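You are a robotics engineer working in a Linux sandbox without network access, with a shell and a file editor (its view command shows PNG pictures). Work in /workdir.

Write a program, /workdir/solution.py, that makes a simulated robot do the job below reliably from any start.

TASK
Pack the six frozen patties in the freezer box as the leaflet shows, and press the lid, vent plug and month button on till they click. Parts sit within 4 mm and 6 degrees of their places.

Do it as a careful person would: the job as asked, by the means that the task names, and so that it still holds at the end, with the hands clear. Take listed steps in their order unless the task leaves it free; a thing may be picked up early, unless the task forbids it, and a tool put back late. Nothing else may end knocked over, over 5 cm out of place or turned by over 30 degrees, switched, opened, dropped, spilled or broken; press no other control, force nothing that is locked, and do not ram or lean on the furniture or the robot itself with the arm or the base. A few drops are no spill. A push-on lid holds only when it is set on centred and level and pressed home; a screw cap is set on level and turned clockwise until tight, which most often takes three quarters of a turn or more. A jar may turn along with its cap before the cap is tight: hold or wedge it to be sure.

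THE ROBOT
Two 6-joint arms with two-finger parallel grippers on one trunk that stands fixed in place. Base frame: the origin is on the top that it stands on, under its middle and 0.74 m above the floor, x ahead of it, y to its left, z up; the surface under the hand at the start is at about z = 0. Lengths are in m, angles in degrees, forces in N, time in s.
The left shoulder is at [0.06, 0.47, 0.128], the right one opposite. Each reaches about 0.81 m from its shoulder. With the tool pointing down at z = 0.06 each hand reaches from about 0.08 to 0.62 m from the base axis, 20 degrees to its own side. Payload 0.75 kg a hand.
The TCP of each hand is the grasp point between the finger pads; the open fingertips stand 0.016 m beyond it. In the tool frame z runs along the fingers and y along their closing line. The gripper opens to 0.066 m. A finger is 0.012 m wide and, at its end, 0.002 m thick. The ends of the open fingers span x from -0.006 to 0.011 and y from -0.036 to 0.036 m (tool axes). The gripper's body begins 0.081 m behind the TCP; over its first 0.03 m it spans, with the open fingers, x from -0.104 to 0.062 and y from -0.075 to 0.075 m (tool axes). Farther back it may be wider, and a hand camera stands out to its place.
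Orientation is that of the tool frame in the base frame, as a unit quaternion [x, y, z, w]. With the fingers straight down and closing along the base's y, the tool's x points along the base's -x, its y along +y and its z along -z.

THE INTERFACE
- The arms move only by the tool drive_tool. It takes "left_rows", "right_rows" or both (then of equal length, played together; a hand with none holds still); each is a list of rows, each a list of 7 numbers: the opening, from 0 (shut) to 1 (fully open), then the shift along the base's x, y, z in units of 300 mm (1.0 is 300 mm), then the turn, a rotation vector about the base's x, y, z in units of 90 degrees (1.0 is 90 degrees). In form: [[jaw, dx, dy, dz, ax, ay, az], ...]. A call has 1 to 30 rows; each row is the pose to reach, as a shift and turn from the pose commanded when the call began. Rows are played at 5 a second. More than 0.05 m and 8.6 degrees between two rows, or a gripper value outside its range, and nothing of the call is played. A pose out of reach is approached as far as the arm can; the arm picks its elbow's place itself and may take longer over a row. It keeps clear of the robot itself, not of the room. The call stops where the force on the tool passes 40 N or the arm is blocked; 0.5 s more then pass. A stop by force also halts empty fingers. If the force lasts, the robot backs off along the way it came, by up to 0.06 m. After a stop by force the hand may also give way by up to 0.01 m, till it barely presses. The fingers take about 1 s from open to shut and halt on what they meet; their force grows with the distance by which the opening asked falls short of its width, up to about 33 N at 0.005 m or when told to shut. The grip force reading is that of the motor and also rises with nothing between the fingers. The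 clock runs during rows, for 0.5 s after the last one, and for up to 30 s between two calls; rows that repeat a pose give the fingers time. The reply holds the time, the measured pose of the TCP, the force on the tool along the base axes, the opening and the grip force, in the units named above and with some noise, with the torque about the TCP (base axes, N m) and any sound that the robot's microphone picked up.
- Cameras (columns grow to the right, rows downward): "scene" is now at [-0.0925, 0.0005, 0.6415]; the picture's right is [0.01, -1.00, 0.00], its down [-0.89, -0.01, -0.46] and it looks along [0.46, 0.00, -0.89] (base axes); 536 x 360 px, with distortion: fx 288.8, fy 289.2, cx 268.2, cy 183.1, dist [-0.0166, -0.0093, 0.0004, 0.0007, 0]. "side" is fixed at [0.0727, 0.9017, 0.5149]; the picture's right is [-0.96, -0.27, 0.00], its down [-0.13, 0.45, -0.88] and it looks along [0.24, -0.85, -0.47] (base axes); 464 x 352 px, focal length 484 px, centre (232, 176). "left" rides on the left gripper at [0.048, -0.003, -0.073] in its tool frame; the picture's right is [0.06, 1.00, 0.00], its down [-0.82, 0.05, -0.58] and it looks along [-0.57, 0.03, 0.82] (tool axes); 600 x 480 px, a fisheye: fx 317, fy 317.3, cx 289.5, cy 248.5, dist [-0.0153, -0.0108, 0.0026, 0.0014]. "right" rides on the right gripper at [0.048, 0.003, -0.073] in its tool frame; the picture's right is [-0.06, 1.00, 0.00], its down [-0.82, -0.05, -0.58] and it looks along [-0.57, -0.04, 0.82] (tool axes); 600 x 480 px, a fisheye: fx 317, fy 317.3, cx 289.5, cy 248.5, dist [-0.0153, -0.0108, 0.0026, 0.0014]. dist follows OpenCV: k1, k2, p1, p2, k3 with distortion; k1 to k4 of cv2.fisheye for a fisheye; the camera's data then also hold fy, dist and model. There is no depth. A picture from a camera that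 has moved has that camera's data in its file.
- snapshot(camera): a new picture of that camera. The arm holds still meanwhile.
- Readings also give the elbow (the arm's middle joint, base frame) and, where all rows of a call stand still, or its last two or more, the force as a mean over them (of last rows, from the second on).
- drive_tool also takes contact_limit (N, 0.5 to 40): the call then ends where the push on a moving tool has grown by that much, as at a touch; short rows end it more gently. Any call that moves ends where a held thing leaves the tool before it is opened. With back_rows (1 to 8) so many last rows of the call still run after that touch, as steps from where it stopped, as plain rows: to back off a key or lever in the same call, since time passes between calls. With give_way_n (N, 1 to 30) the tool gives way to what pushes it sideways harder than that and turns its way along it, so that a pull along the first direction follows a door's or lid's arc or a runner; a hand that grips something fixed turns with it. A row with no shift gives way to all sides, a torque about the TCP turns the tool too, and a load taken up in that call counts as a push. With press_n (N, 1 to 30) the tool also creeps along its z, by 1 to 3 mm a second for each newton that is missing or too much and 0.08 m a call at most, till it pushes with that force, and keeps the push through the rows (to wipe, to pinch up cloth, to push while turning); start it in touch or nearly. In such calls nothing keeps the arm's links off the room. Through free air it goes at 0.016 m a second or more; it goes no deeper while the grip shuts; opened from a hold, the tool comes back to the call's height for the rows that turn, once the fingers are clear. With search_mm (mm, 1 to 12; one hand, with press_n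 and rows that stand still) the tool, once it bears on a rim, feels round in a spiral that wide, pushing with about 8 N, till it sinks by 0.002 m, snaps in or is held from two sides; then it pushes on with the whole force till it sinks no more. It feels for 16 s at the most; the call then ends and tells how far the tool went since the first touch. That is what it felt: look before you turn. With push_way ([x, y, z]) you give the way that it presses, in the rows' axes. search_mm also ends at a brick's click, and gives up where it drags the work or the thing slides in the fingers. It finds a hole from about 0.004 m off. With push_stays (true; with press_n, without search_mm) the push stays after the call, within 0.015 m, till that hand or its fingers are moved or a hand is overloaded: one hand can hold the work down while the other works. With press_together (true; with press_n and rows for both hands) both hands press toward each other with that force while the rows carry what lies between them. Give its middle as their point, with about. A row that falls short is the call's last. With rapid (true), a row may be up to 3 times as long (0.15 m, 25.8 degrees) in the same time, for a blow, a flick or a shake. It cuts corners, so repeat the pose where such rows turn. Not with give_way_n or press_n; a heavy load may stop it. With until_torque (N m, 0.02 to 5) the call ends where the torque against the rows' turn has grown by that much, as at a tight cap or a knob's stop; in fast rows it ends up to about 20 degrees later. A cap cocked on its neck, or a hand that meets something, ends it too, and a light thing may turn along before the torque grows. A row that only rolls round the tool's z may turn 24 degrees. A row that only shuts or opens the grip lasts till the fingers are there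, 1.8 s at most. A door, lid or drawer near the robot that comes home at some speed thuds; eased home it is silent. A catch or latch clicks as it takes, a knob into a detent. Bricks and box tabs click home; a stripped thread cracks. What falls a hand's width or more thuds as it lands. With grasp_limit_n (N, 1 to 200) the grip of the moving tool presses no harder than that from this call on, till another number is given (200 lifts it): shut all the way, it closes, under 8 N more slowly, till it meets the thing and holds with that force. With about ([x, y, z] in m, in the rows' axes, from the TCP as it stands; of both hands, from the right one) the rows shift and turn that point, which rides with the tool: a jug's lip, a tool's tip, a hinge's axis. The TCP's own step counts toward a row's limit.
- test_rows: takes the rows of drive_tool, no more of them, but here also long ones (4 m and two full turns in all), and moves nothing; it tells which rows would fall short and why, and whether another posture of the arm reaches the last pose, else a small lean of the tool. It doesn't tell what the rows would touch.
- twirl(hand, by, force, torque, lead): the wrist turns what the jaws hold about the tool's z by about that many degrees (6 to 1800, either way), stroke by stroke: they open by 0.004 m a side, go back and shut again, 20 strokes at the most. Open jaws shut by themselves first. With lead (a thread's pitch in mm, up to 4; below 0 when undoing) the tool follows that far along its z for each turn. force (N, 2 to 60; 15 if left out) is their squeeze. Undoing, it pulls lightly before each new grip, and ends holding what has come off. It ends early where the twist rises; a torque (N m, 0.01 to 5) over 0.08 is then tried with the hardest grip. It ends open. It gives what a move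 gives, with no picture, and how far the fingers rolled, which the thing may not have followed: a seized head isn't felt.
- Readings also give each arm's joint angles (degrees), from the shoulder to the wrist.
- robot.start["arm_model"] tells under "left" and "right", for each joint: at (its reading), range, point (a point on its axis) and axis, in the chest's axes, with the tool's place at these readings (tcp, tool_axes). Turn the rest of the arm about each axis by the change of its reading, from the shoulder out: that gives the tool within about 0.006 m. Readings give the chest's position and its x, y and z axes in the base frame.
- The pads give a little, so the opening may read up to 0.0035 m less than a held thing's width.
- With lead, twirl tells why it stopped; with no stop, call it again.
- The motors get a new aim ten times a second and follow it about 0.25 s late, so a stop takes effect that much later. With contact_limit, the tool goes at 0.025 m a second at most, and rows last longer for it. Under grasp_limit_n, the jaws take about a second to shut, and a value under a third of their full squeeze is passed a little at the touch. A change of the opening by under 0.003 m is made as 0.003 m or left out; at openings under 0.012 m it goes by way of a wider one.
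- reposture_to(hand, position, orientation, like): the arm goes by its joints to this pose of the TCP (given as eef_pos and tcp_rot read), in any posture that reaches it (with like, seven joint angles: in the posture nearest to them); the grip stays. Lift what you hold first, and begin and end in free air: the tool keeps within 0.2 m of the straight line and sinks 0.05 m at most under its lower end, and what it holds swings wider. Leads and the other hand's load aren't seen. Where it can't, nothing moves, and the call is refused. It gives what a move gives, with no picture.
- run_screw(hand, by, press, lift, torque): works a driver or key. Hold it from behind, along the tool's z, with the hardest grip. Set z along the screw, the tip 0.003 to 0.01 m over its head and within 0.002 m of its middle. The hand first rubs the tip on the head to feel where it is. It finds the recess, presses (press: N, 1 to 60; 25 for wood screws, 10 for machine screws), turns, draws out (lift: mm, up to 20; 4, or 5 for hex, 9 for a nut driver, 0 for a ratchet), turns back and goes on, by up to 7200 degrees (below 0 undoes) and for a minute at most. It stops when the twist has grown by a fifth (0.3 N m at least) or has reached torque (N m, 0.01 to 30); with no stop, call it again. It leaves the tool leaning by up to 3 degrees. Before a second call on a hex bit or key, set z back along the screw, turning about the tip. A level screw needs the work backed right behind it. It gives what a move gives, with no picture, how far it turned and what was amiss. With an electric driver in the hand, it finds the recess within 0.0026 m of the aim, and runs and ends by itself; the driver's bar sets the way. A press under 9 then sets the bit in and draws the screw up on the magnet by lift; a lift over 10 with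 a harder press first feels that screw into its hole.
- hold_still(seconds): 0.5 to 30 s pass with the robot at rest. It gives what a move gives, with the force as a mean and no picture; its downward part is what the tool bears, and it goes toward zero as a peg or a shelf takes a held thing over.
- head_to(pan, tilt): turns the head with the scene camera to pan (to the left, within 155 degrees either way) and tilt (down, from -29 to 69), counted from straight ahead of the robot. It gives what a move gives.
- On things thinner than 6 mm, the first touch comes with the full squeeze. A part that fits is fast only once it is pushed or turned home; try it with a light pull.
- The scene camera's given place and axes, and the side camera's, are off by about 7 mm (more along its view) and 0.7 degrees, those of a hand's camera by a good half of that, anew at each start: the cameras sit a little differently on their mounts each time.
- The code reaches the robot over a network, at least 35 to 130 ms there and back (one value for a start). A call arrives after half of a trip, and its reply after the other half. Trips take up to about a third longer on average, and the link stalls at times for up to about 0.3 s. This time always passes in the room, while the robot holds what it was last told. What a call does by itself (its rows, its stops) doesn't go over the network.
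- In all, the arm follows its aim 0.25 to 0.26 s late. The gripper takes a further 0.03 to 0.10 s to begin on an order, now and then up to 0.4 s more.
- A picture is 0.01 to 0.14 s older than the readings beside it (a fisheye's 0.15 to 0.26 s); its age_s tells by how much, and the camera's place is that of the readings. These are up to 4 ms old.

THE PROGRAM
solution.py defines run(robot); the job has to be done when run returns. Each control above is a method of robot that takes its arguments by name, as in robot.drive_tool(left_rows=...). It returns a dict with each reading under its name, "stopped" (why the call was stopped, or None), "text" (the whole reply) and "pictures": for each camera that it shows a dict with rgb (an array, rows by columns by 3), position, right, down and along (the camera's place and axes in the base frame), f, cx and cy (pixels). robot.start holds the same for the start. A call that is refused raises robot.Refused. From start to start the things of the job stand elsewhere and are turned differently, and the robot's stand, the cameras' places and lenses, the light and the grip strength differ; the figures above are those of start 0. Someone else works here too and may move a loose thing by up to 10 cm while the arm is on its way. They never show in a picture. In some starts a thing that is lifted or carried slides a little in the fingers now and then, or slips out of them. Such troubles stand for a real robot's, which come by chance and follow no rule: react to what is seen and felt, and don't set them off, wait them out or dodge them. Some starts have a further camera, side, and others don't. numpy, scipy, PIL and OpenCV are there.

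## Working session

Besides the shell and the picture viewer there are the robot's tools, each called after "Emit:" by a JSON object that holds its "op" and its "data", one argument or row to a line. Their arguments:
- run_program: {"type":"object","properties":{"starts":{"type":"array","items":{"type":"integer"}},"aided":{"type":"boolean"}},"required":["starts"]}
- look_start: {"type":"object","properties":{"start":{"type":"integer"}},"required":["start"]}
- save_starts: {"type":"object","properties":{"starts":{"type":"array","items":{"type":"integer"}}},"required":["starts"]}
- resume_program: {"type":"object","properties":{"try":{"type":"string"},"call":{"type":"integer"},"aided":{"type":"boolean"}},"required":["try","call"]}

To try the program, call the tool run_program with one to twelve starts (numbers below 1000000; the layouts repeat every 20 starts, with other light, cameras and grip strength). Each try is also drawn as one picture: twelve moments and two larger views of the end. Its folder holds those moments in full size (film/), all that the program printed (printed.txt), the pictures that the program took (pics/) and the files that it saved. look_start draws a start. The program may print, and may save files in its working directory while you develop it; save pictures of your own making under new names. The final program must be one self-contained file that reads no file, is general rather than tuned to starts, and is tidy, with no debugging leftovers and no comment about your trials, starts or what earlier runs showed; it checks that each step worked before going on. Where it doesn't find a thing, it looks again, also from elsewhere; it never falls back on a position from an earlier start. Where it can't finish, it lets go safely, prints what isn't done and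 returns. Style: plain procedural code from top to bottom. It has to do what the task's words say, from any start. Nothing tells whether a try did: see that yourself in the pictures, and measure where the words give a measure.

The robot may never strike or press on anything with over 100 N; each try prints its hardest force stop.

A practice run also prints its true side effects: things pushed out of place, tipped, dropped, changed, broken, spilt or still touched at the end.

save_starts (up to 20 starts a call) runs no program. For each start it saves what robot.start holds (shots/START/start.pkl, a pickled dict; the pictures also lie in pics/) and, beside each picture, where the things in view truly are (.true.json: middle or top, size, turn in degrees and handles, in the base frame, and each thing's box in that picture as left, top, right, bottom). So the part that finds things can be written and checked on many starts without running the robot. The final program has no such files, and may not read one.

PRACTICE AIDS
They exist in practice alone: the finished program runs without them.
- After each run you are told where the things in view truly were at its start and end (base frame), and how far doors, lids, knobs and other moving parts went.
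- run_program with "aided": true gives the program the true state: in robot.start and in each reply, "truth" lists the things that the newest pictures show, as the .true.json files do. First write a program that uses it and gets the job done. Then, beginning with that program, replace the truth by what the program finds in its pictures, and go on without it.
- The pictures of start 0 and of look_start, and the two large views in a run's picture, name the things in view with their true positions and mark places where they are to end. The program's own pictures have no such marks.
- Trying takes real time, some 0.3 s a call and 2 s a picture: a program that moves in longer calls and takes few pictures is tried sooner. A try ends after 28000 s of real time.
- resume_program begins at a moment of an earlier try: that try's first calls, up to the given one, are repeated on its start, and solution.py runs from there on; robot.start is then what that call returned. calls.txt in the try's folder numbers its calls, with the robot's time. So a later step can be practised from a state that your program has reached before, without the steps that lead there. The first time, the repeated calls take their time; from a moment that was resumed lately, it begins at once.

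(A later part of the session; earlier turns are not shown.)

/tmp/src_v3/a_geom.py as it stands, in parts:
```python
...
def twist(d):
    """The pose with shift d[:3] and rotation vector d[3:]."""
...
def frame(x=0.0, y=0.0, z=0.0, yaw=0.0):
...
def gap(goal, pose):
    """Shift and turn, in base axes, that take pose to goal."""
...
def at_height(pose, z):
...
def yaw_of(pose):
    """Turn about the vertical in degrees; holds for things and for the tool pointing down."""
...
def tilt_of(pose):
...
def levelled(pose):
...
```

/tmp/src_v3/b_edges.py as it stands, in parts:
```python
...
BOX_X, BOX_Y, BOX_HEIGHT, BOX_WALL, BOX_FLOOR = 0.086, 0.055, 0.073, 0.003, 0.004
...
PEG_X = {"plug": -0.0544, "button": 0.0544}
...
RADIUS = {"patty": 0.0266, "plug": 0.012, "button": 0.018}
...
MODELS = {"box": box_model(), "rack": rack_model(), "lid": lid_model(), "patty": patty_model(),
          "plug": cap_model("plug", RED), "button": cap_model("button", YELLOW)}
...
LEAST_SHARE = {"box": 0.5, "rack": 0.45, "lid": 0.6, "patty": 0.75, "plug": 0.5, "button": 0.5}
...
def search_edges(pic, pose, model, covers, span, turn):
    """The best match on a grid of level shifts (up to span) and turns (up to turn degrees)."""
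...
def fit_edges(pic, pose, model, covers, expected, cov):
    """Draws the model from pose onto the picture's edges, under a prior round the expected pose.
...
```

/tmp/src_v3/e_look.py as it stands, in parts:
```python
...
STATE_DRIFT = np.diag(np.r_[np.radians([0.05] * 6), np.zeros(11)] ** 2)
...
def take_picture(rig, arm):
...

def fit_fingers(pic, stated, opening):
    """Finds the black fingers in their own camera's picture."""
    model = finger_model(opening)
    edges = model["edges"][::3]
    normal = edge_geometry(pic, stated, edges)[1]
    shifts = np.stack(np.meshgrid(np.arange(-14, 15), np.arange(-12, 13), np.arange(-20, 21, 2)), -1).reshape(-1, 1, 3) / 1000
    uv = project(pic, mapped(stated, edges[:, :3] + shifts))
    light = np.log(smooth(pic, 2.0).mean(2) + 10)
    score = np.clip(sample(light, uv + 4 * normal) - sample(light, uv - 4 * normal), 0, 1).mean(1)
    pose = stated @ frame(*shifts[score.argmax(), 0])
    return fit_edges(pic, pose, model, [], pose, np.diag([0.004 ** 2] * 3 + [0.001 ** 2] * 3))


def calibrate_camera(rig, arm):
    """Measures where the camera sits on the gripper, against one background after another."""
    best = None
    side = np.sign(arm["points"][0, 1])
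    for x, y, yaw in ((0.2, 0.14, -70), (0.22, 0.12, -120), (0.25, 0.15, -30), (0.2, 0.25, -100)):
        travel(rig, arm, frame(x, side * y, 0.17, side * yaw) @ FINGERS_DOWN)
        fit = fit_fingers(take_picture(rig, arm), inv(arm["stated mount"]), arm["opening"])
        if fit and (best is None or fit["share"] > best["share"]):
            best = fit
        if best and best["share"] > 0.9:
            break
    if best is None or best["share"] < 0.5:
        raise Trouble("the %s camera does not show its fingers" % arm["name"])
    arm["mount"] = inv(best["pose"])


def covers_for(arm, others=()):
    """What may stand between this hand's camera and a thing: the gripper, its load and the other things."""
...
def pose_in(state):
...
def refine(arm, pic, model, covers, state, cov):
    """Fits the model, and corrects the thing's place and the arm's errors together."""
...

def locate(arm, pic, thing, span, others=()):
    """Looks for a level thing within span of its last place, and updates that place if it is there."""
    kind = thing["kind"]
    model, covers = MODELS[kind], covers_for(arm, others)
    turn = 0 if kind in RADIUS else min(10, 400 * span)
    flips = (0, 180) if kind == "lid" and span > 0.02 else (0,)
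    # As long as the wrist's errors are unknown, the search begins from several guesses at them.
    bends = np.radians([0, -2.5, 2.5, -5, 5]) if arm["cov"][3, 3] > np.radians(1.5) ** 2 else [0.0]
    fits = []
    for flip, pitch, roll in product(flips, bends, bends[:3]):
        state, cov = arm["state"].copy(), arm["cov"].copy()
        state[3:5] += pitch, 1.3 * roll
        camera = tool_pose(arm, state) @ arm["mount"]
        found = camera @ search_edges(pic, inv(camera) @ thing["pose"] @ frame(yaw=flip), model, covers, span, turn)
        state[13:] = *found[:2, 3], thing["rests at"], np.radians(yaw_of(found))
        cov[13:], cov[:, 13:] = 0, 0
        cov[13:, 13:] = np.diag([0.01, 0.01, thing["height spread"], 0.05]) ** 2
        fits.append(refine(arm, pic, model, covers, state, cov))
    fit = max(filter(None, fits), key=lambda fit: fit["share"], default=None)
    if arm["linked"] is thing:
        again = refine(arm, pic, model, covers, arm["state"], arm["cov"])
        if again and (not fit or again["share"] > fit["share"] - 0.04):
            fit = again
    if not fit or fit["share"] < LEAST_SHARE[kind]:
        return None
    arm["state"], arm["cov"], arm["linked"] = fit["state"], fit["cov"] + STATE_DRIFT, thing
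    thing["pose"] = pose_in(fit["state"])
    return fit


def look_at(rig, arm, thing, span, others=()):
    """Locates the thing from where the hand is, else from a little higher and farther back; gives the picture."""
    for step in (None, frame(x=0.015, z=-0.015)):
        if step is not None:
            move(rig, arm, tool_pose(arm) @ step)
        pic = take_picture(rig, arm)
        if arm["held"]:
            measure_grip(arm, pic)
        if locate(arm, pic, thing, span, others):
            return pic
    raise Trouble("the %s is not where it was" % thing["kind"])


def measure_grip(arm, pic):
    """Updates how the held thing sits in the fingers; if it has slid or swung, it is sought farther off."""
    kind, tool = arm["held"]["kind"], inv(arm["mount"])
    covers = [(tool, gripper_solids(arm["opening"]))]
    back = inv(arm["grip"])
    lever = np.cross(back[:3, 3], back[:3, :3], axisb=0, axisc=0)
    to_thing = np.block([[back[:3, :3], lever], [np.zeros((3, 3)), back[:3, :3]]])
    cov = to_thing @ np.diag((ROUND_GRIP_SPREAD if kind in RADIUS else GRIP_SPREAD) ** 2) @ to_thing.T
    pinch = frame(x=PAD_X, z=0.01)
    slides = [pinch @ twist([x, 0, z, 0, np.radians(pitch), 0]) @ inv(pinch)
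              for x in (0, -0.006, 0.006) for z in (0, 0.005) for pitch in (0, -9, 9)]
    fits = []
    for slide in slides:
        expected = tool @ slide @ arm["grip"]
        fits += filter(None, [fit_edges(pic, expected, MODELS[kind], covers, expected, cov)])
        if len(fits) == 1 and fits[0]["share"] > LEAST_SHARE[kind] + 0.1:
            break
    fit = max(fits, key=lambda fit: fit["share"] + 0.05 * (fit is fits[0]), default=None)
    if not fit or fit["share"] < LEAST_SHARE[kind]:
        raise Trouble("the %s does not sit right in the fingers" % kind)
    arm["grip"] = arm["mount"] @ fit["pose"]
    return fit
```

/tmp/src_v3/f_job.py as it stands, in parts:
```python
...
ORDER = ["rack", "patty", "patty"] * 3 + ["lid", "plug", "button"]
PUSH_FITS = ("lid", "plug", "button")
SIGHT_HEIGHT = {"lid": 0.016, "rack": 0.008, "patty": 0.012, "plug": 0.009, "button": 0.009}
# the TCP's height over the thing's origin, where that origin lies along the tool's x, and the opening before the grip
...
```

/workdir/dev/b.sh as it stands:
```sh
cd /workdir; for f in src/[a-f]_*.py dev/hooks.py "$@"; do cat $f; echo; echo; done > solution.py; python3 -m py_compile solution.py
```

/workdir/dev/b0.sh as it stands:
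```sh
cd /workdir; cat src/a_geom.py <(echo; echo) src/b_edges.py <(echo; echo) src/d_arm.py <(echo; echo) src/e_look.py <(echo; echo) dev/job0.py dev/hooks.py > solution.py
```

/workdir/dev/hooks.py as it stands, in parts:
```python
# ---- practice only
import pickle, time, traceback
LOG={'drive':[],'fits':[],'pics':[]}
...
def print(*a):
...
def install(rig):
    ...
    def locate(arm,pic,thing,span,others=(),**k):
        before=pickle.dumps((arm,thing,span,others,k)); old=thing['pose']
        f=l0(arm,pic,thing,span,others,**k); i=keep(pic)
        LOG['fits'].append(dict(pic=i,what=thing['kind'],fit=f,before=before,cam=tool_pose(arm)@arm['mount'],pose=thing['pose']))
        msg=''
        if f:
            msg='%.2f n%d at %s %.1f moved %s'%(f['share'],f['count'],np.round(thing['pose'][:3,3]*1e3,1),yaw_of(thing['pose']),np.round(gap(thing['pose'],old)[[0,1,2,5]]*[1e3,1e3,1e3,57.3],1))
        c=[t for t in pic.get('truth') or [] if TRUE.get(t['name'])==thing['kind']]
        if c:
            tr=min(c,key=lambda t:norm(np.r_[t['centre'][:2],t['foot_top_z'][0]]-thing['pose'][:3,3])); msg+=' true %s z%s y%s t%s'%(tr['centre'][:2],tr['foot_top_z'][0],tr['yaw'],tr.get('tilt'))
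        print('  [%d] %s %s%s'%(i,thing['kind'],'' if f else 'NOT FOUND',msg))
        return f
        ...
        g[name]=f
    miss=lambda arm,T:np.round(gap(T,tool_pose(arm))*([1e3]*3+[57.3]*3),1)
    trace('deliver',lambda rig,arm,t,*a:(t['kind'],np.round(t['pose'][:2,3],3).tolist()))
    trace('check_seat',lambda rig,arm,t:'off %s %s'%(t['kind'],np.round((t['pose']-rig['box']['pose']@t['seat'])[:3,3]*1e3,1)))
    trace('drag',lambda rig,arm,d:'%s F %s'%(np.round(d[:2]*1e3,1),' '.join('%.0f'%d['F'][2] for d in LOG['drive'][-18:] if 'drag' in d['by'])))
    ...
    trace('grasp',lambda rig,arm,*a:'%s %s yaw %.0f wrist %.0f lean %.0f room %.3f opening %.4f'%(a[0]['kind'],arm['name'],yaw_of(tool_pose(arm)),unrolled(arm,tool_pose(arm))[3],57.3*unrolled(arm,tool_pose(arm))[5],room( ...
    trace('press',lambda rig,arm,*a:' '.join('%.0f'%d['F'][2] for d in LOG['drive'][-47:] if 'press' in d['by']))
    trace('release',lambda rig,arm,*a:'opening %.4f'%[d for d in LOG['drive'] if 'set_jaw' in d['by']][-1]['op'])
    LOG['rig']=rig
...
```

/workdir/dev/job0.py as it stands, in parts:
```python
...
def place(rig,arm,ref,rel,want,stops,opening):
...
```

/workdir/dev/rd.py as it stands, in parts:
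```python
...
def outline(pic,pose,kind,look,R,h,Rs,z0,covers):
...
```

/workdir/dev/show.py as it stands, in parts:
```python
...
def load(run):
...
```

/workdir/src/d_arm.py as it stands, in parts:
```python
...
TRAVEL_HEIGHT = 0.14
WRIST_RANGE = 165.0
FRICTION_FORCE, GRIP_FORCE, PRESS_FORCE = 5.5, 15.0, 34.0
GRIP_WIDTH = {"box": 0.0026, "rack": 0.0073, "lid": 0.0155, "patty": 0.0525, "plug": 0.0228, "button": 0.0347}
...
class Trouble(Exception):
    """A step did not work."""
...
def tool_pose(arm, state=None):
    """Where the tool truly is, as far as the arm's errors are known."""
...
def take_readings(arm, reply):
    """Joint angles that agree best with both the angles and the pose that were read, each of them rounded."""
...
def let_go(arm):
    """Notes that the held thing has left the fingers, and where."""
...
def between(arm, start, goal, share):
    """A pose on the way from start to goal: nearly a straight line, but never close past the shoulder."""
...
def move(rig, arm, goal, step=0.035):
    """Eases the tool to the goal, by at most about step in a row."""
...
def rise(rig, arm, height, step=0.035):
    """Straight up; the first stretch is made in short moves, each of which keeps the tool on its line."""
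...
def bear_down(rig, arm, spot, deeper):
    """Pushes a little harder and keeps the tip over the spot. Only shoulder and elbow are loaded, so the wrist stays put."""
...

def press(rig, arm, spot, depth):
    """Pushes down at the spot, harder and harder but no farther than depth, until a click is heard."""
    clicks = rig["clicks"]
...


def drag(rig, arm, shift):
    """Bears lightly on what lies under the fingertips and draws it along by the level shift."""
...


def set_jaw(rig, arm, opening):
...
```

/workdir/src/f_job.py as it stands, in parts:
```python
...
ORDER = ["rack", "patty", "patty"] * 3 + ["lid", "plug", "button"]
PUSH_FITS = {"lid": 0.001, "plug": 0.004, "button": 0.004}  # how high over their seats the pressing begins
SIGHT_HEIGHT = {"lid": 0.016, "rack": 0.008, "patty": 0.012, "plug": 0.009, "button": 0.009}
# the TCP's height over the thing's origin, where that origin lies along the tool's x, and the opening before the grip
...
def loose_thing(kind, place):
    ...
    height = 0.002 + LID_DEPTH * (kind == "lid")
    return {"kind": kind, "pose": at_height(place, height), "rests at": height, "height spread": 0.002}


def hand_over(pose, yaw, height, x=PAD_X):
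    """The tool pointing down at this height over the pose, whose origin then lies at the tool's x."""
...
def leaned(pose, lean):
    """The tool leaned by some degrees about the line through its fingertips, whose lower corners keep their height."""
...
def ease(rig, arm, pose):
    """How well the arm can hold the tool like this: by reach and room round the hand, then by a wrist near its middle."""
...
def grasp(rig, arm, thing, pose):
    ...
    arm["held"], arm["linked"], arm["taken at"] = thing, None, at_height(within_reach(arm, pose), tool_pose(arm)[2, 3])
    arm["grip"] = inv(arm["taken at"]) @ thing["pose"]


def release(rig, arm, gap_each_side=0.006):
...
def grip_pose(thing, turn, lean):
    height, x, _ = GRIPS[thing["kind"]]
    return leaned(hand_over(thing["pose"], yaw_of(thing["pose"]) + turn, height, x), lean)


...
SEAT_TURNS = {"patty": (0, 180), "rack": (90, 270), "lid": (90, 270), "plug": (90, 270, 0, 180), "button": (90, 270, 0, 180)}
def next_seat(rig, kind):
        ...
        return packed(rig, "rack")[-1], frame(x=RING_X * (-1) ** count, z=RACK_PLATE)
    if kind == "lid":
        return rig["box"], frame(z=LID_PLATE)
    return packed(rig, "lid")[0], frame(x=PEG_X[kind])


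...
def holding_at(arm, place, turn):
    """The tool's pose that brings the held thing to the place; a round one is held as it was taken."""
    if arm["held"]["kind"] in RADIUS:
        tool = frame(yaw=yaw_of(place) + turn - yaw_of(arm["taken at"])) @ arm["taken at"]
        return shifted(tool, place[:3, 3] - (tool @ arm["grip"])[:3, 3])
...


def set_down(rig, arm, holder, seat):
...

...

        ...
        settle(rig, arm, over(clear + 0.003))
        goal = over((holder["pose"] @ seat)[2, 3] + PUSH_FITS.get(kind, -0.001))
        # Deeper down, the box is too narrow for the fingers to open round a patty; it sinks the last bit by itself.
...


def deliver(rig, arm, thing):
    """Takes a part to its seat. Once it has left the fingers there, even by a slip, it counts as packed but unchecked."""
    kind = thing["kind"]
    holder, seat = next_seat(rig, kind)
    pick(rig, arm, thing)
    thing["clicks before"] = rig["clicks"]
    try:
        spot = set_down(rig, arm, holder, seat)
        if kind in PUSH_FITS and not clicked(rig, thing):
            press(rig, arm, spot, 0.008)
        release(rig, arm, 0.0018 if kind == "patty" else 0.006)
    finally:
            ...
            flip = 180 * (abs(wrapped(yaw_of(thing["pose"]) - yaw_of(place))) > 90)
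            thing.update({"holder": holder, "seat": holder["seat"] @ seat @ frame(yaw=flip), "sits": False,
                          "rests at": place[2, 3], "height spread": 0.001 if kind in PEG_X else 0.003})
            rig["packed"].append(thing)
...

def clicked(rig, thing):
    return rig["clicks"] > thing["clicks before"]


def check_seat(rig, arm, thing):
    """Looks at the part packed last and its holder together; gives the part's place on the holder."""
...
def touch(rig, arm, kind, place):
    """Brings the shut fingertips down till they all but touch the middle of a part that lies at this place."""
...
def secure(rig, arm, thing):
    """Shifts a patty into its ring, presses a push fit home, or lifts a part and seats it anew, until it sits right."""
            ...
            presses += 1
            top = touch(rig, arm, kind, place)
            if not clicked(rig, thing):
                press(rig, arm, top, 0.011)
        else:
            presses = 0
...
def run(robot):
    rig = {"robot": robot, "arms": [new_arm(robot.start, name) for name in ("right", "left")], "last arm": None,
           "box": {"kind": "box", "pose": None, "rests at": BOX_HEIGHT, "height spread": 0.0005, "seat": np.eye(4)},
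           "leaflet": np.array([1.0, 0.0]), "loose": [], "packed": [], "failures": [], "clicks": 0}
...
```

View /workdir/runs/019_start112/film.png

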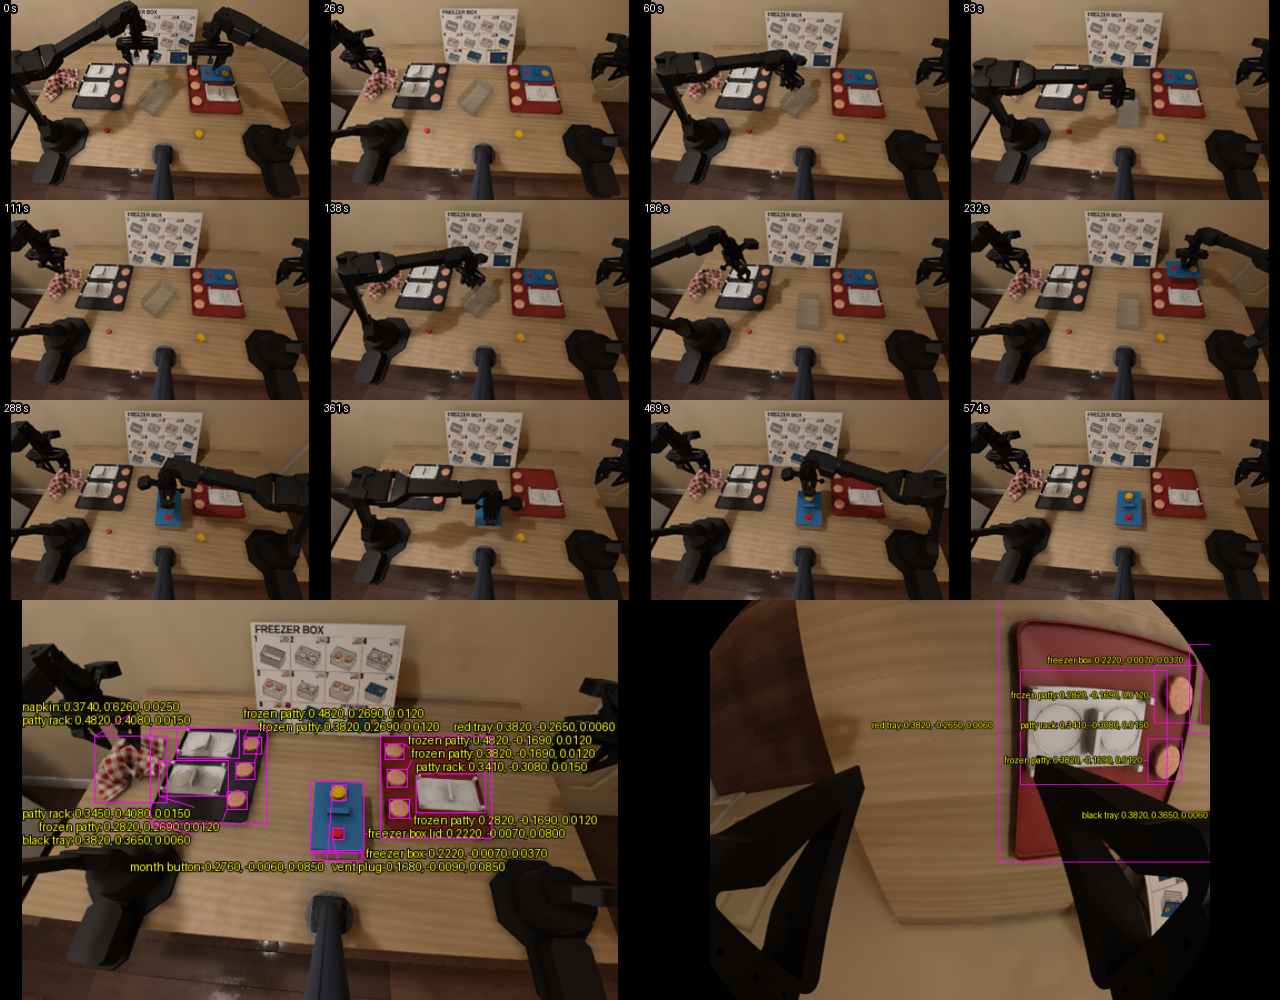

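```bash
cd /workdir && sed -n 712,718p runs/018_start115/calls.txt | cut -c1-200; cat > dev/tw_res1.py <<'E'
def run(robot):
    L=pickle.load(open('/workdir/runs/018_start115/log.pkl','rb'))
    f=[f for f in L['fits'] if f['pic']==99][0]; arm=pickle.loads(f['before'])[0]
    d=[d for d in L['drive'] if d['call']==715][0]
    take_readings(arm,robot.start); arm['play']=d['cmd']-d['j1']; arm['jaw']=0.0
    rig={'robot':robot,'clicks':0}
    def show(tag):
        r=robot.snapshot(camera='left')
        builtins.print(tag,np.round(tool_pose(arm)[:3,3]*1e3,1),arm['force'],[(t['centre'],t.get('tilt'),t['foot_top_z']) for t in r['truth'] if 'plug' in t['name']])
    show('snap'); spot=tool_pose(arm)
    for k in range(4):
        for i in range(3): bear_down(rig,arm,spot,0.002)
        show(k)
        if arm['force'][2]>30: break
    move(rig,arm,tool_pose(arm),0.01); rise(rig,arm,0.14); show('up')
E
bash dev/b.sh dev/tw_res1.py
```

```text
712 1252.4 s drive_tool
713 1253.8 s drive_tool
714 1255.1 s drive_tool
715 1256.5 s drive_tool
716 1258.1 s drive_tool
717 1259.8 s drive_tool
718 1261.6 s drive_tool
```

Emit:
{"op": "resume_program", "data": {
  "try": "018_start115",
  "call": 715,
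  "aided": true
}}

```text
start 115: the program ran to its end; ended at 1279 s after 21 calls; force stops 0; side effects: none; picture: runs/020_start115/film.png
truly, at the start (base frame, m): freezer box middle [0.409, 0.06, 0.037], turned -49.0 degrees; patty rack middle [0.345, 0.458, 0.015], turned -90.0 degrees; frozen patty middle [0.282, 0.319, 0.012], turned -90.0 degrees; frozen patty middle [0.382, 0.319, 0.012], turned 40.0 degrees; patty rack middle [0.482, 0.458, 0.015], turned -90.0 degrees; frozen patty middle [0.482, 0.319, 0.012], turned -20.0 degrees; frozen patty middle [0.282, -0.119, 0.012], turned 110.0 degrees; patty rack middle [0.341, -0.258, 0.015], turned -90.0 degrees; frozen patty middle [0.382, -0.119, 0.012], turned 50.0 degrees; frozen patty middle [0.482, -0.119, 0.012], turned -180.0 degrees; freezer box lid middle [0.48, -0.251, 0.019], turned -90.0 degrees; vent plug middle [0.175, 0.375, 0.007], turned 26.0 degrees; month button middle [0.161, -0.139, 0.007], turned 16.0 degrees; red tray middle [0.382, -0.215, 0.006], turned -90.0 degrees; freezer box leaflet middle [0.643, 0.1, 0.133], turned -90.0 degrees; black tray middle [0.382, 0.415, 0.006], turned -90.0 degrees
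truly, at the end (base frame, m): freezer box middle [0.204, 0.015, 0.037], turned 0.0 degrees; patty rack middle [0.205, 0.014, 0.015], turned -180.0 degrees; frozen patty middle [0.163, 0.012, 0.016], turned -79.0 degrees; frozen patty middle [0.247, 0.014, 0.016], turned 130.0 degrees; patty rack middle [0.203, 0.015, 0.037], turned -180.0 degrees; frozen patty middle [0.16, 0.015, 0.038], turned 71.0 degrees; frozen patty middle [0.248, 0.015, 0.038], turned 41.0 degrees; patty rack middle [0.205, 0.016, 0.059], turned 0.0 degrees; frozen patty middle [0.246, 0.016, 0.06], turned -19.0 degrees; frozen patty middle [0.162, 0.014, 0.06], turned 80.0 degrees; freezer box lid middle [0.204, 0.015, 0.08], turned 0.0 degrees; vent plug middle [0.15, 0.014, 0.084], turned -20.0 degrees; month button middle [0.161, -0.139, 0.007], turned 16.0 degrees; red tray middle [0.382, -0.215, 0.006], turned -90.0 degrees
snap [157.   15.3 109.8] [-0.86  6.89 13.17] [([0.15, 0.015, 0.086], 7, [0.077, 0.095])]
0 [155.5  15.  108.6] [-1.14  7.1  16.57] [([0.15, 0.015, 0.084], 0, [0.077, 0.092])]
1 [155.6  14.7 108.6] [-1.75  5.04 20.99] [([0.15, 0.014, 0.084], 0, [0.077, 0.092])]
2 [155.8  14.6 108.5] [-1.29 -0.17 28.  ] [([0.15, 0.014, 0.084], 0, [0.077, 0.092])]
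3 [155.9  14.7 108.6] [-1.3  -1.3  33.71] [([0.15, 0.014, 0.084], 0, [0.077, 0.092])]
up [153.6  14.9 138.2] [ 0.3 -1.2 -5.3] [([0.15, 0.014, 0.084], 0, [0.077, 0.092])]
```

```bash
cd /workdir && python3 - <<'E'
p='src/d_arm.py'; s=open(p).read()
a=s.index('def press('); b=s.index('def drag(')
s=s[:a]+'''def press(rig, arm, thing, spot, depth):
    """Pushes down at the spot, no farther than depth, until the thing clicks, and then on till it sits flat."""
    for _ in range(50):
        enough = HOME_FORCE if clicked(rig, thing) else PRESS_FORCE
        if arm["force"][2] > enough or tool_pose(arm)[2, 3] < spot[2, 3] - depth:
            break
        bear_down(rig, arm, spot, 0.002)
    move(rig, arm, at_height(spot, tool_pose(arm)[2, 3]), 0.01)


'''+s[b:]
s=s.replace('''def press(rig''','''def clicked(rig, thing):
    return rig["clicks"] > thing["clicks before"]


def press(rig''')
s=s.replace("FRICTION_FORCE, GRIP_FORCE, PRESS_FORCE = 5.5, 15.0, 34.0","FRICTION_FORCE, GRIP_FORCE, HOME_FORCE, PRESS_FORCE = 5.5, 15.0, 23.0, 34.0")
open(p,'w').write(s)
p='src/f_job.py'; s=open(p).read()
s=s.replace('''def clicked(rig, thing):
    return rig["clicks"] > thing["clicks before"]


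''','')
s=s.replace('''PUSH_FITS = {"lid": 0.001, "plug": 0.004, "button": 0.004}  # how high over their seats the pressing begins
''','''PUSH_FITS = ("lid", "plug", "button")
''').replace("PUSH_FITS.get(kind, -0.001))","(0.002 if kind in PUSH_FITS else -0.001))")
s=s.replace('''        if kind in PUSH_FITS and not clicked(rig, thing):
            press(rig, arm, spot, 0.008)
''','''        if kind == "lid":
            press(rig, arm, thing, spot, 0.01)
''')
s=s.replace('''            top = touch(rig, arm, kind, place)
            if not clicked(rig, thing):
                press(rig, arm, top, 0.011)
''','''            press(rig, arm, thing, touch(rig, arm, kind, place), 0.011)
''')
open(p,'w').write(s)
E
sed -n '/^def secure/,/^# ----/p' src/f_job.py
```

```text
def secure(rig, arm, thing):
    """Shifts a patty into its ring, presses a push fit home, or lifts a part and seats it anew, until it sits right."""
    kind, presses = thing["kind"], 0
    for attempt in range(5):
        place = check_seat(rig, arm, thing)
        off = gap(thing["pose"], place)
        centred = norm(off[:2]) < (0.0022 + 0.0004 * attempt if kind == "patty" else 0.004)
        if clicked(rig, thing) if kind in PUSH_FITS else centred and abs(off[2]) < 0.005:
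            thing.update({"sits": True, "height spread": 0.001})
            return
        if kind == "patty":
            touch(rig, arm, kind, thing["pose"] if off[2] > 0.004 else at_height(thing["pose"], place[2, 3]))
            drag(rig, arm, -off[:3])
        elif kind in PUSH_FITS and centred and presses < 2:
            presses += 1
            press(rig, arm, thing, touch(rig, arm, kind, place), 0.011)
        else:
            presses = 0
            deliver(rig, arm, rig["packed"].pop())
        rise(rig, arm, TRAVEL_HEIGHT, 0.02)
    raise Trouble("the %s does not sit right" % kind)


# ---------------------------------------------------------------- the job
```

```bash
cd /workdir && python3 - <<'E'
p='src/d_arm.py'; s=open(p).read()
s=s.replace('''        bear_down(rig, arm, spot, 0.002)
    move(rig, arm, at_height(spot, tool_pose(arm)[2, 3]), 0.01)
''','''        bear_down(rig, arm, spot, 0.002)
    thing["home"] = clicked(rig, thing)
    move(rig, arm, at_height(spot, tool_pose(arm)[2, 3]), 0.01)
''')
open(p,'w').write(s)
p='src/f_job.py'; s=open(p).read()
s=s.replace('''    thing["clicks before"] = rig["clicks"]
''','''    thing.update({"clicks before": rig["clicks"], "home": False})
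''')
s=s.replace('''        if clicked(rig, thing) if kind in PUSH_FITS else''','''        if thing["home"] if kind in PUSH_FITS else''')
s=s.replace('''elif kind in PUSH_FITS and centred and presses < 2:''','''elif kind in PUSH_FITS and (clicked(rig, thing) or centred and presses < 2):''')
open(p,'w').write(s)
E
cat > dev/t8.py <<'E'
from show import *
import glob
for d in sorted(glob.glob('/workdir/runs/0*')):
    try: txt=open(d+'/printed.txt').read(); L=pickle.load(open(d+'/log.pkl','rb'))
    except Exception: continue
    if 'slipped' not in txt and 'left the tool' not in txt: continue
    D=L['drive']; print(d[-12:],[l[:70] for l in txt.split('\n') if 'STOP' in l or 'slipped' in l])
    for i in range(1,len(D)):
        e=D[i]
        if D[i-1].get('held') and not e.get('held') and 'release' not in e.get('by',['release']):
            k=i
            while D[k-1]['held']: k-=1
            print('    ',D[i-1]['held'],'taken',np.round(D[k-1]['T'][:3,3]*1e3),'from',np.round(D[i-1]['T'][:3,3]*1e3),'at',np.round(e['T'][:3,3]*1e3),'t',round(e['t']-D[k-1]['t'],1),e['by'])
E
python3 dev/t8.py; grep -l "slip\|left the tool" runs/*/printed.txt
```

```text
012_start103 ['STOPPED [220.8, 110] stopped in row 3 (left hand): the held thing left', 'TROUBLE the patty slipped out of the fingers', 'STOPPED [1054.5, 529] stopped in row 7 (right hand): the held thing le', 'TROUBLE the patty slipped out of the fingers']
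     patty taken [235. 363.  27.] from [236. 366. 131.] at [237. 358. 128.] t 13.4 ['set_down', 'travel', 'move', 'drive', 'drive']
     patty taken [427. -68.  26.] from [428. -68.  96.] at [428. -68. 105.] t 11.8 ['travel', 'rise', 'move', 'drive', 'drive']
012_start107 ['STOPPED [399.8, 209] stopped in row 11 (left hand): the held thing lef', 'TROUBLE the rack slipped out of the fingers']
     rack taken [460. 359.  25.] from [461. 359. 140.] at [380. 230. 141.] t 14.4 ['set_down', 'travel', 'move', 'drive', 'drive']
012_start119 ['STOPPED [357.8, 179] stopped in row 6 (left hand): the held thing left', 'TROUBLE the patty slipped out of the fingers']
     patty taken [382. 314.  28.] from [383. 312.  70.] at [383. 312.  77.] t 8.2 ['travel', 'rise', 'move', 'drive', 'drive']
013_start103 ['STOPPED [299.0, 153] stopped in row 14 (left hand): the held thing lef', 'TROUBLE the patty slipped out of the fingers']
     patty taken [335. 359.  27.] from [335. 359. 131.] at [290. 159. 125.] t 15.2 ['set_down', 'travel', 'move', 'drive', 'drive']
013_start104 ['STOPPED [453.1, 241] stopped in row 5 (left hand): the held thing left', 'TROUBLE the patty slipped out of the fingers']
     patty taken [481. 312.  27.] from [481. 313.  35.] at [481. 312.  49.] t 3.9 ['pick', 'rise', 'move', 'drive', 'drive']
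013_start106 ['STOPPED [243.7, 114] stopped in row 6 (left hand): the held thing left', 'TROUBLE the patty slipped out of the fingers']
013_start119 ['STOPPED [286.7, 144] stopped in row 7 (left hand): the held thing left', 'TROUBLE the patty slipped out of the fingers']
     patty taken [383. 314.  26.] from [383. 314.  35.] at [383. 314.  53.] t 5.5 ['pick', 'rise', 'move', 'drive', 'drive']
017_start119 ['STOPPED [344.0, 180] stopped in row 5 (left hand): the held thing left', 'Trouble: the patty slipped out of the fingers']
     patty taken [383. 314.  30.] from [384. 313.  39.] at [383. 313.  52.] t 3.7 ['pick', 'rise', 'move', 'drive', 'drive']
018_start109 ['STOPPED [67.0, 25] stopped in row 6 (left hand): the held thing left t', 'Trouble: the box slipped out of the fingers']
     box taken [277. 132.  70.] from [277. 131.  78.] at [278. 132. 107.] t 4.0 ['bring_box', 'rise', 'move', 'drive', 'drive']
018_start112 ['STOPPED [781.3, 433] stopped in row 6 (right hand): the held thing lef', 'Trouble: the rack slipped out of the fingers']
     rack taken [ 333. -311.   28.] from [ 333. -312.   93.] at [ 333. -311.  140.] t 11.5 ['travel', 'rise', 'move', 'drive', 'drive']
runs/012_start103/printed.txt
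runs/012_start107/printed.txt
runs/012_start119/printed.txt
runs/013_start103/printed.txt
runs/013_start104/printed.txt
runs/013_start106/printed.txt
runs/013_start119/printed.txt
runs/017_start119/printed.txt
runs/018_start109/printed.txt
runs/018_start112/printed.txt
```

```bash
cd /workdir && python3 - <<'E'
p='src/e_look.py'; s=open(p).read()
a=s.index('def locate('); b=s.index('def look_at(')
s=s[:a]+'''def fit_level(arm, pic, thing, covers, span, turn):
    """The best fit of the thing as it stands level at its usual height, within span and turn of its last place."""
    model = MODELS[thing["kind"]]
    flips = (0, 180) if thing["kind"] == "lid" and span > 0.02 else (0,)
    # As long as the wrist's errors are unknown, the search begins from several guesses at them.
    bends = np.radians([0, -2.5, 2.5, -5, 5]) if arm["cov"][3, 3] > np.radians(1.5) ** 2 else [0.0]
    fits = []
    for flip, pitch, roll in product(flips, bends, bends[:3]):
        state, cov = arm["state"].copy(), arm["cov"].copy()
        state[3:5] += pitch, 1.3 * roll
        camera = tool_pose(arm, state) @ arm["mount"]
        found = camera @ search_edges(pic, inv(camera) @ thing["pose"] @ frame(yaw=flip), model, covers, span, turn)
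        state[13:] = *found[:2, 3], thing["rests at"], np.radians(yaw_of(found))
        cov[13:], cov[:, 13:] = 0, 0
        cov[13:, 13:] = np.diag([0.01, 0.01, thing["height spread"], 0.05]) ** 2
        fits.append(refine(arm, pic, model, covers, state, cov))
    if arm["linked"] is thing:
        fits.append(refine(arm, pic, model, covers, arm["state"], arm["cov"]))
    return best_fit(fits[::-1], 0.04 * (arm["linked"] is thing))


def fit_askew(arm, pic, thing, covers, span, turn):
    """The best fit of the thing as it leans or lies on something else; the arm's errors count as known."""
    model, back = MODELS[thing["kind"]], inv(tool_pose(arm) @ arm["mount"])
    lean = np.radians(15 if thing["kind"] in RADIUS else 5)
    flips = (0, 180) if thing["kind"] == "lid" else (0,)
    guesses = [back @ thing["pose"]]
    for height, flip in product((0.002, 0.011, 0.02), flips):
        level = at_height(levelled(thing["pose"]), thing["rests at"] + height) @ frame(yaw=flip)
        found = search_edges(pic, back @ level, model, covers, span, turn)
        guesses += [found @ twist([0, 0, 0, a * lean, b * lean, 0]) for a, b in ((1, 0), (-1, 0), (0, 1), (0, -1))]
    cov = np.diag([0.004, 0.004, 0.004, lean, lean, 0.1]) ** 2
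    return best_fit([fit_edges(pic, guess, model, covers, guess, cov) for guess in guesses])


def locate(arm, pic, thing, span, others=()):
    """Looks for the thing within span of its last place, and updates that place if it is there."""
    least = LEAST_SHARE[thing["kind"]]
    search = (arm, pic, thing, covers_for(arm, others), span, 0 if thing["kind"] in RADIUS else min(10, 400 * span))
    fit = fit_level(*search)
    share = fit["share"] if fit else 0
    if share < least + 0.17 and not thing["sits"]:
        askew = fit_askew(*search)
        if askew and askew["share"] > max(share, least) + 0.12:
            thing["pose"], arm["linked"] = tool_pose(arm) @ arm["mount"] @ askew["pose"], None
            return askew
    if share < least:
        return None
    arm["state"], arm["cov"], arm["linked"] = fit["state"], fit["cov"] + STATE_DRIFT, thing
    thing["pose"] = pose_in(fit["state"])
    return fit


'''+s[b:]
s=s.replace('''def fit_fingers(''','''def best_fit(fits, favour=0.0):
    """The fit that found the largest share of its edges; the first one is favoured by so much."""
    return max(filter(None, fits), key=lambda fit: fit["share"] + favour * (fit is fits[0]), default=None)


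def fit_fingers(''')
s=s.replace('''        fits += filter(None, [fit_edges(pic, expected, MODELS[kind], covers, expected, cov)])
        if len(fits) == 1 and fits[0]["share"] > LEAST_SHARE[kind] + 0.1:
            break
    fit = max(fits, key=lambda fit: fit["share"] + 0.05 * (fit is fits[0]), default=None)
''','''        fits.append(fit_edges(pic, expected, MODELS[kind], covers, expected, cov))
        if fits[0] and fits[0]["share"] > LEAST_SHARE[kind] + 0.1:
            break
    fit = best_fit(fits, 0.05)
''')
s=s.replace('''        fit = fit_fingers(take_picture(rig, arm), inv(arm["stated mount"]), arm["opening"])
        if fit and (best is None or fit["share"] > best["share"]):
            best = fit
''','''        best = best_fit([best, fit_fingers(take_picture(rig, arm), inv(arm["stated mount"]), arm["opening"])])
''')
open(p,'w').write(s)
p='src/f_job.py'; s=open(p).read()
s=s.replace('''"rests at": height, "height spread": 0.002}''','''"rests at": height, "height spread": 0.002, "sits": False}''')
s=s.replace('''"box": {"kind": "box", "pose": None, "rests at": BOX_HEIGHT, "height spread": 0.0005, "seat": np.eye(4)},''','''"box": box,''')
s=s.replace('''def run(robot):
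''','''def run(robot):
    box = {"kind": "box", "pose": None, "rests at": BOX_HEIGHT, "height spread": 0.0005, "sits": True, "seat": np.eye(4)}
''')
s=s.replace('''"box": box,
           "leaflet"''','''"box": box, "leaflet"''')
s=s.replace('''    return leaned(hand_over(thing["pose"], yaw_of(thing["pose"]) + turn, height, x), lean)''','''    return leaned(thing["pose"] @ hand_over(frame(), turn, height, x), lean)''')
s=s.replace('''    arm["grip"] = inv(arm["taken at"]) @ thing["pose"]
''','''    arm["grip"] = inv(arm["taken at"]) @ thing["pose"]
    arm["level hold"] = levelled(thing["pose"]) @ inv(arm["grip"])
''')
s=s.replace('''yaw_of(arm["taken at"])) @ arm["taken at"]''','''yaw_of(arm["level hold"])) @ arm["level hold"]''')
s=s.replace('''@ frame(yaw=flip), "sits": False,
''','''@ frame(yaw=flip),
''')
s=s.replace('''else centred and abs(off[2]) < 0.005:''','''else centred and abs(off[2]) < 0.005 and tilt_of(thing["pose"]) < 5:''')
open(p,'w').write(s)
p='dev/hooks.py'; s=open(p).read()
s=s.replace('''msg='%.2f n%d at %s %.1f moved %s'%(f['share']''','''msg=('' if 'state' in f else 'ASKEW %.0f '%tilt_of(thing['pose']))+'%.2f n%d at %s %.1f moved %s'%(f['share']''')
s=s.replace('''for d in LOG['drive'][-47:] if 'press' in d['by']))''','''for d in list(takewhile(lambda d:'press' in d['by'],LOG['drive'][::-1]))[::-1]))''').replace("import pickle,","from itertools import takewhile\nimport pickle,")
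open(p,'w').write(s)
E
cat > dev/tw_drop.py <<'E'
DROP=dict(rack=0.7,patty=0.5,lid=1,plug=1,button=1)
def tweak(rig):
    g=globals(); s0=g['set_down']; rng=np.random.default_rng(int(abs(rig['robot'].start['left_eef_pos'][0])*1e4)); seen=set()
    def set_down(rig,arm,holder,seat):
        k=arm['held']['kind']; n=len(rig['packed'])
        if n not in seen:
            seen.add(n)
            if rng.random()<DROP[k]:
                rise(rig,arm,0.13); share=rng.uniform(0.1,0.85)
                goal=holding_at(arm,at_height(holder['pose']@seat,0.115),max(SEAT_TURNS[k],key=lambda t:ease(rig,arm,holding_at(arm,at_height(holder['pose']@seat,0.09),t))))
                move(rig,arm,between(arm,tool_pose(arm),goal,share))
                t=arm['held']; let_go(arm); set_jaw(rig,arm,min(arm['opening']+0.01,0.066)); set_jaw(rig,arm,0.0)
                raise Trouble('TEST drop %s %d share %.2f at %s'%(k,n,share,np.round(t['pose'][:3,3],3)))
        return s0(rig,arm,holder,seat)
    g['set_down']=set_down
E
sed -n '/^def run/,$p' src/f_job.py; bash dev/b.sh dev/tw_drop.py
```

```text
def run(robot):
    box = {"kind": "box", "pose": None, "rests at": BOX_HEIGHT, "height spread": 0.0005, "sits": True, "seat": np.eye(4)}
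    rig = {"robot": robot, "arms": [new_arm(robot.start, name) for name in ("right", "left")], "last arm": None,
           "box": box, "leaflet": np.array([1.0, 0.0]), "loose": [], "packed": [], "failures": [], "clicks": 0}
    done = 0
    while done < len(ORDER) and insist(rig, pack_next, ORDER[done]):
        done += 1
    if not insist(rig, stand_clear):
        print("Not done: the hands are not clear.")
    if done < len(ORDER):
        print("Not done: %s." % ", ".join(ORDER[done:]))
    else:
        print("The box is packed; lid, vent plug and month button have clicked home.")
```

```bash
cd /workdir && cat > dev/t9.py <<'E'
from show import *
import glob,time
TRUE={'freezer box':'box','patty rack':'rack','frozen patty':'patty','freezer box lid':'lid','vent plug':'plug','month button':'button'}
for d in sorted(glob.glob('/workdir/runs/'+sys.argv[1]+'*')):
    L=pickle.load(open(d+'/log.pkl','rb'))
    for f in L['fits']:
        k=f['what']
        if k not in LEAST_SHARE or k=='box': continue
        if f['fit'] and f['fit']['share']>=LEAST_SHARE[k]+0.17: continue
        arm,thing,span,others,_=pickle.loads(f['before'])
        if thing.get('sits'): continue
        thing['sits']=False
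        p=dict(L['pics'][f['pic']]); p['rgb']=cv2.imdecode(p['rgb'],1)
        t0=time.time(); a=fit_askew(arm,p,thing,covers_for(arm,others),span,0 if k in RADIUS else min(10,400*span)); dt=time.time()-t0
        T=tool_pose(arm)@arm['mount']@a['pose'] if a else np.eye(4)
        c=[t for t in p.get('truth') or [] if TRUE.get(t['name'])==k]
        tr=min(c,key=lambda t:norm(np.r_[t['centre'][:2],t['foot_top_z'][0]]-T[:3,3])) if c else {}
        print(d[-3:],f['pic'],k,'level %.2f askew %.2f tilt %.0f true %s'%(f['fit']['share'] if f['fit'] else 0,a['share'] if a else 0,tilt_of(T),tr.get('tilt')),np.round((T-f['pose'])[:3,3]*1e3,1),'%.1fs'%dt)
E
python3 dev/t9.py '01[789]'
```

```text
105 11 rack level 0.00 askew 0.33 tilt 0 true 0 [-16.6   4.9   1.4] 0.3s
105 12 rack level 0.00 askew 0.30 tilt 0 true 0 [-15.7   4.9   0.9] 0.3s
105 116 plug level 0.52 askew 0.78 tilt 5 true 2 [-0.7 10.2 20.2] 0.2s
105 117 plug level 0.62 askew 0.78 tilt 12 true 1 [-2.3  5.4 12.1] 0.2s
114 99 plug level 0.50 askew 0.83 tilt 3 true 1 [-0.3  6.5 16.3] 0.2s
114 100 plug level 0.63 askew 0.80 tilt 14 true 2 [-2.1  6.  10.7] 0.2s
119 27 patty level 0.00 askew 0.73 tilt 19 true 0 [ 33.7 -21.8  17.5] 0.1s
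119 28 patty level 0.00 askew 0.77 tilt 16 true 0 [ 38.3 -20.    9.4] 0.1s
119 82 patty level 0.00 askew 0.42 tilt 11 true 0 [-10.4  -2.6  17.8] 0.1s
119 83 patty level 0.00 askew 0.40 tilt 7 true 0 [-10.   -3.2  18.9] 0.1s
119 110 plug level 0.55 askew 0.79 tilt 4 true 4 [-6.3  0.1 15.1] 0.2s
119 111 plug level 0.61 askew 0.81 tilt 4 true 0 [-6.5 -0.6 13.1] 0.2s
109 114 plug level 0.61 askew 0.82 tilt 4 true 3 [-6.7  0.2 15. ] 0.2s
109 115 plug level 0.65 askew 0.82 tilt 12 true 0 [-5.9 -0.5  9.5] 0.2s
111 101 plug level 0.64 askew 0.82 tilt 10 true 6 [ 0.1 11.1 19.2] 0.2s
111 102 plug level 0.61 askew 0.83 tilt 14 true 2 [-1.5  6.6 11.4] 0.2s
112 95 plug level 0.63 askew 0.89 tilt 5 true 0 [-2.4  2.7  6.8] 0.2s
112 104 plug level 0.53 askew 0.82 tilt 17 true 14 [-0.2 10.4 18. ] 0.2s
112 105 plug level 0.65 askew 0.81 tilt 13 true 2 [-2.   6.4 11.6] 0.2s
113 96 plug level 0.54 askew 0.81 tilt 17 true 14 [ 0.2 11.  19.7] 0.2s
113 97 plug level 0.61 askew 0.80 tilt 3 true 0 [-1.   6.5 12.6] 0.2s
115 16 patty level 0.00 askew 0.43 tilt 18 true 0 [-0.5 -4.  10.9] 0.1s
115 17 patty level 0.00 askew 0.37 tilt 24 true 0 [11.1 -1.6 19.7] 0.1s
115 98 plug level 0.57 askew 0.83 tilt 20 true 17 [-0.8 12.4 20.9] 0.2s
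115 99 plug level 0.60 askew 0.82 tilt 17 true 6 [-3.7  6.9 13.8] 0.2s
116 97 plug level 0.53 askew 0.83 tilt 18 true 15 [-1.1 11.2 19.2] 0.2s
116 98 plug level 0.65 askew 0.78 tilt 12 true 1 [-1.3  5.7  9.4] 0.2s
112 20 plug level 0.65 askew 0.90 tilt 7 true 0 [-1.6  4.4  7. ] 0.2s
112 26 plug level 0.65 askew 0.80 tilt 9 true 6 [-0.6  9.4 16.7] 0.2s
112 27 plug level 0.63 askew 0.79 tilt 12 true 0 [-1.5  6.  10.8] 0.2s
113 22 plug level 0.51 askew 0.76 tilt 7 true 11 [-1.8  6.3 12.9] 0.2s
113 23 plug level 0.64 askew 0.81 tilt 12 true 0 [-2.2  5.9 11.3] 0.2s
115 22 plug level 0.64 askew 0.82 tilt 8 true 4 [-0.9  9.6 18.2] 0.2s
115 23 plug level 0.59 askew 0.80 tilt 4 true 1 [-0.9  6.3 13.1] 0.2s
116 22 plug level 0.00 askew 0.80 tilt 1 true 7 [-0.3  7.2 16.9] 0.2s
116 23 plug level 0.53 askew 0.77 tilt 3 true 7 [-0.2  9.  17.4] 0.2s
116 24 plug level 0.66 askew 0.80 tilt 16 true 4 [-2.9  6.  12.5] 0.2s
```

```bash
cd /workdir && python3 - <<'E'
p='src/e_look.py'; s=open(p).read()
s=s.replace('''    guesses = [back @ thing["pose"]]
    for height, flip in product((0.002, 0.011, 0.02), flips):''','''    # A small cap's outline tells little about its distance, so its rim is taken to touch the ground.
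    heights, spread = ([0.002], 0.0004) if thing["kind"] in PEG_X else ([0.002, 0.011, 0.02], 0.004)
    guesses = [] if thing["kind"] in PEG_X else [back @ thing["pose"]]
    for height, flip in product(heights, flips):''')
s=s.replace('''np.diag([0.004, 0.004, 0.004, lean, lean, 0.1])''','''np.diag([0.004, 0.004, spread, lean, lean, 0.1])''')
open(p,'w').write(s)
E
python3 dev/t9.py '01[789]' | grep plug
```

```text
105 116 plug level 0.52 askew 0.63 tilt 11 true 2 [-0.1  0.3  3.1] 0.1s
105 117 plug level 0.62 askew 0.72 tilt 13 true 1 [-1.7  2.1  0.4] 0.1s
114 99 plug level 0.50 askew 0.66 tilt 12 true 1 [ 0.2 -3.7  0. ] 0.1s
114 100 plug level 0.63 askew 0.66 tilt 13 true 2 [-2.8  0.2  2.1] 0.1s
119 110 plug level 0.55 askew 0.70 tilt 12 true 4 [ 4.1 -0.2 -1.3] 0.1s
119 111 plug level 0.61 askew 0.61 tilt 2 true 0 [-0.8  0.1  1.3] 0.1s
109 114 plug level 0.61 askew 0.64 tilt 9 true 3 [ 3.1  0.1 -1. ] 0.1s
109 115 plug level 0.65 askew 0.67 tilt 4 true 0 [-1.4  0.3  1.9] 0.1s
111 101 plug level 0.64 askew 0.65 tilt 3 true 6 [0.  1.4 1.8] 0.1s
111 102 plug level 0.61 askew 0.62 tilt 4 true 2 [-0.7  0.6  1.3] 0.1s
112 95 plug level 0.63 askew 0.71 tilt 13 true 0 [ 0.5 -0.6  3.1] 0.1s
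112 104 plug level 0.53 askew 0.70 tilt 12 true 14 [-0.1  1.4  1.5] 0.1s
112 105 plug level 0.65 askew 0.64 tilt 2 true 2 [-0.5  0.2  0.8] 0.1s
113 96 plug level 0.54 askew 0.67 tilt 12 true 14 [-0.1  1.1  1.1] 0.1s
113 97 plug level 0.61 askew 0.61 tilt 3 true 0 [-0.6  0.6  1.4] 0.1s
115 98 plug level 0.57 askew 0.72 tilt 15 true 17 [-0.3  3.   2.4] 0.1s
115 99 plug level 0.60 askew 0.62 tilt 6 true 6 [-1.3  0.5  1.4] 0.1s
116 97 plug level 0.53 askew 0.69 tilt 13 true 15 [-0.2  1.9  1.6] 0.1s
116 98 plug level 0.65 askew 0.66 tilt 2 true 1 [-0.5  0.5  1. ] 0.1s
112 20 plug level 0.65 askew 0.80 tilt 11 true 0 [ 0.2 -0.3  2.7] 0.1s
112 26 plug level 0.65 askew 0.64 tilt 3 true 6 [0.1 1.2 1.2] 0.1s
112 27 plug level 0.63 askew 0.65 tilt 2 true 0 [-0.1  1.   1.9] 0.1s
113 22 plug level 0.51 askew 0.63 tilt 19 true 11 [-1.4 -1.5  2.7] 0.1s
113 23 plug level 0.64 askew 0.63 tilt 2 true 0 [-0.1  0.6  1.3] 0.1s
115 22 plug level 0.64 askew 0.65 tilt 2 true 4 [-0.2  1.   2. ] 0.1s
115 23 plug level 0.59 askew 0.61 tilt 3 true 1 [-0.3  0.8  1.5] 0.1s
116 22 plug level 0.00 askew 0.69 tilt 11 true 7 [-1.  -1.4  2.2] 0.1s
116 23 plug level 0.53 askew 0.63 tilt 14 true 7 [-0.1 -0.6  1.7] 0.1s
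116 24 plug level 0.66 askew 0.67 tilt 4 true 4 [-1.   0.3  1.7] 0.1s
```

```bash
cd /workdir && python3 - <<'E'
p='src/e_look.py'; s=open(p).read()
s=s.replace('''    # A small cap's outline tells little about its distance, so its rim is taken to touch the ground.
    heights, spread = ([0.002], 0.0004) if thing["kind"] in PEG_X else ([0.002, 0.011, 0.02], 0.004)
    guesses = [] if thing["kind"] in PEG_X else [back @ thing["pose"]]
    for height, flip in product(heights, flips):''','''    guesses = [back @ thing["pose"]]
    for height, flip in product((0.002, 0.011, 0.02), flips):''')
s=s.replace('''np.diag([0.004, 0.004, spread, lean, lean, 0.1])''','''np.diag([0.004, 0.004, 0.004, lean, lean, 0.1])''')
s=s.replace('''    least = LEAST_SHARE[thing["kind"]]
    search = (arm, pic, thing, covers_for(arm, others), span, 0 if thing["kind"] in RADIUS else min(10, 400 * span))
''','''    kind = thing["kind"]
    # On its spot, which has the same colour, plug or button shows only a part of its outline.
    least = LEAST_SHARE[kind] - 0.1 * (kind in PEG_X and "holder" in thing)
    search = (arm, pic, thing, covers_for(arm, others), span, 0 if kind in RADIUS else min(10, 400 * span))
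''')
s=s.replace('''    if share < least + 0.17 and not thing["sits"]:''','''    if share < least + 0.17 and not thing["sits"] and kind not in PEG_X:''')
open(p,'w').write(s)
p='src/f_job.py'; s=open(p).read()
a=s.index('def secure('); b=s.index('# ---------------------------------------------------------------- the job')
s=s[:a]+'''def secure(rig, arm, thing):
    """Shifts a patty into its ring, presses a push fit home, or lifts a part and seats it anew, until it sits right."""
    kind, presses = thing["kind"], 0
    for attempt in range(5):
        if thing["home"]:
            break
        place = check_seat(rig, arm, thing)
        off = gap(thing["pose"], place)
        centred = norm(off[:2]) < (0.0022 + 0.0004 * attempt if kind == "patty" else 0.004)
        if kind not in PUSH_FITS and centred and abs(off[2]) < 0.005 and tilt_of(thing["pose"]) < 5:
            break
        if kind == "patty":
            touch(rig, arm, kind, thing["pose"] if off[2] > 0.004 else at_height(thing["pose"], place[2, 3]))
            drag(rig, arm, -off[:3])
        elif kind in PUSH_FITS and (clicked(rig, thing) or centred and presses < 2):
            presses += 1
            press(rig, arm, thing, touch(rig, arm, kind, place), 0.011)
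        else:
            presses = 0
            deliver(rig, arm, rig["packed"].pop())
        rise(rig, arm, TRAVEL_HEIGHT, 0.02)
    else:
        raise Trouble("the %s does not sit right" % kind)
    thing.update({"sits": True, "height spread": 0.001, "pose": rig["box"]["pose"] @ thing["seat"]})


'''+s[b:]
open(p,'w').write(s)
E
bash dev/b.sh dev/tw_drop.py
```

```text
(no output)
```

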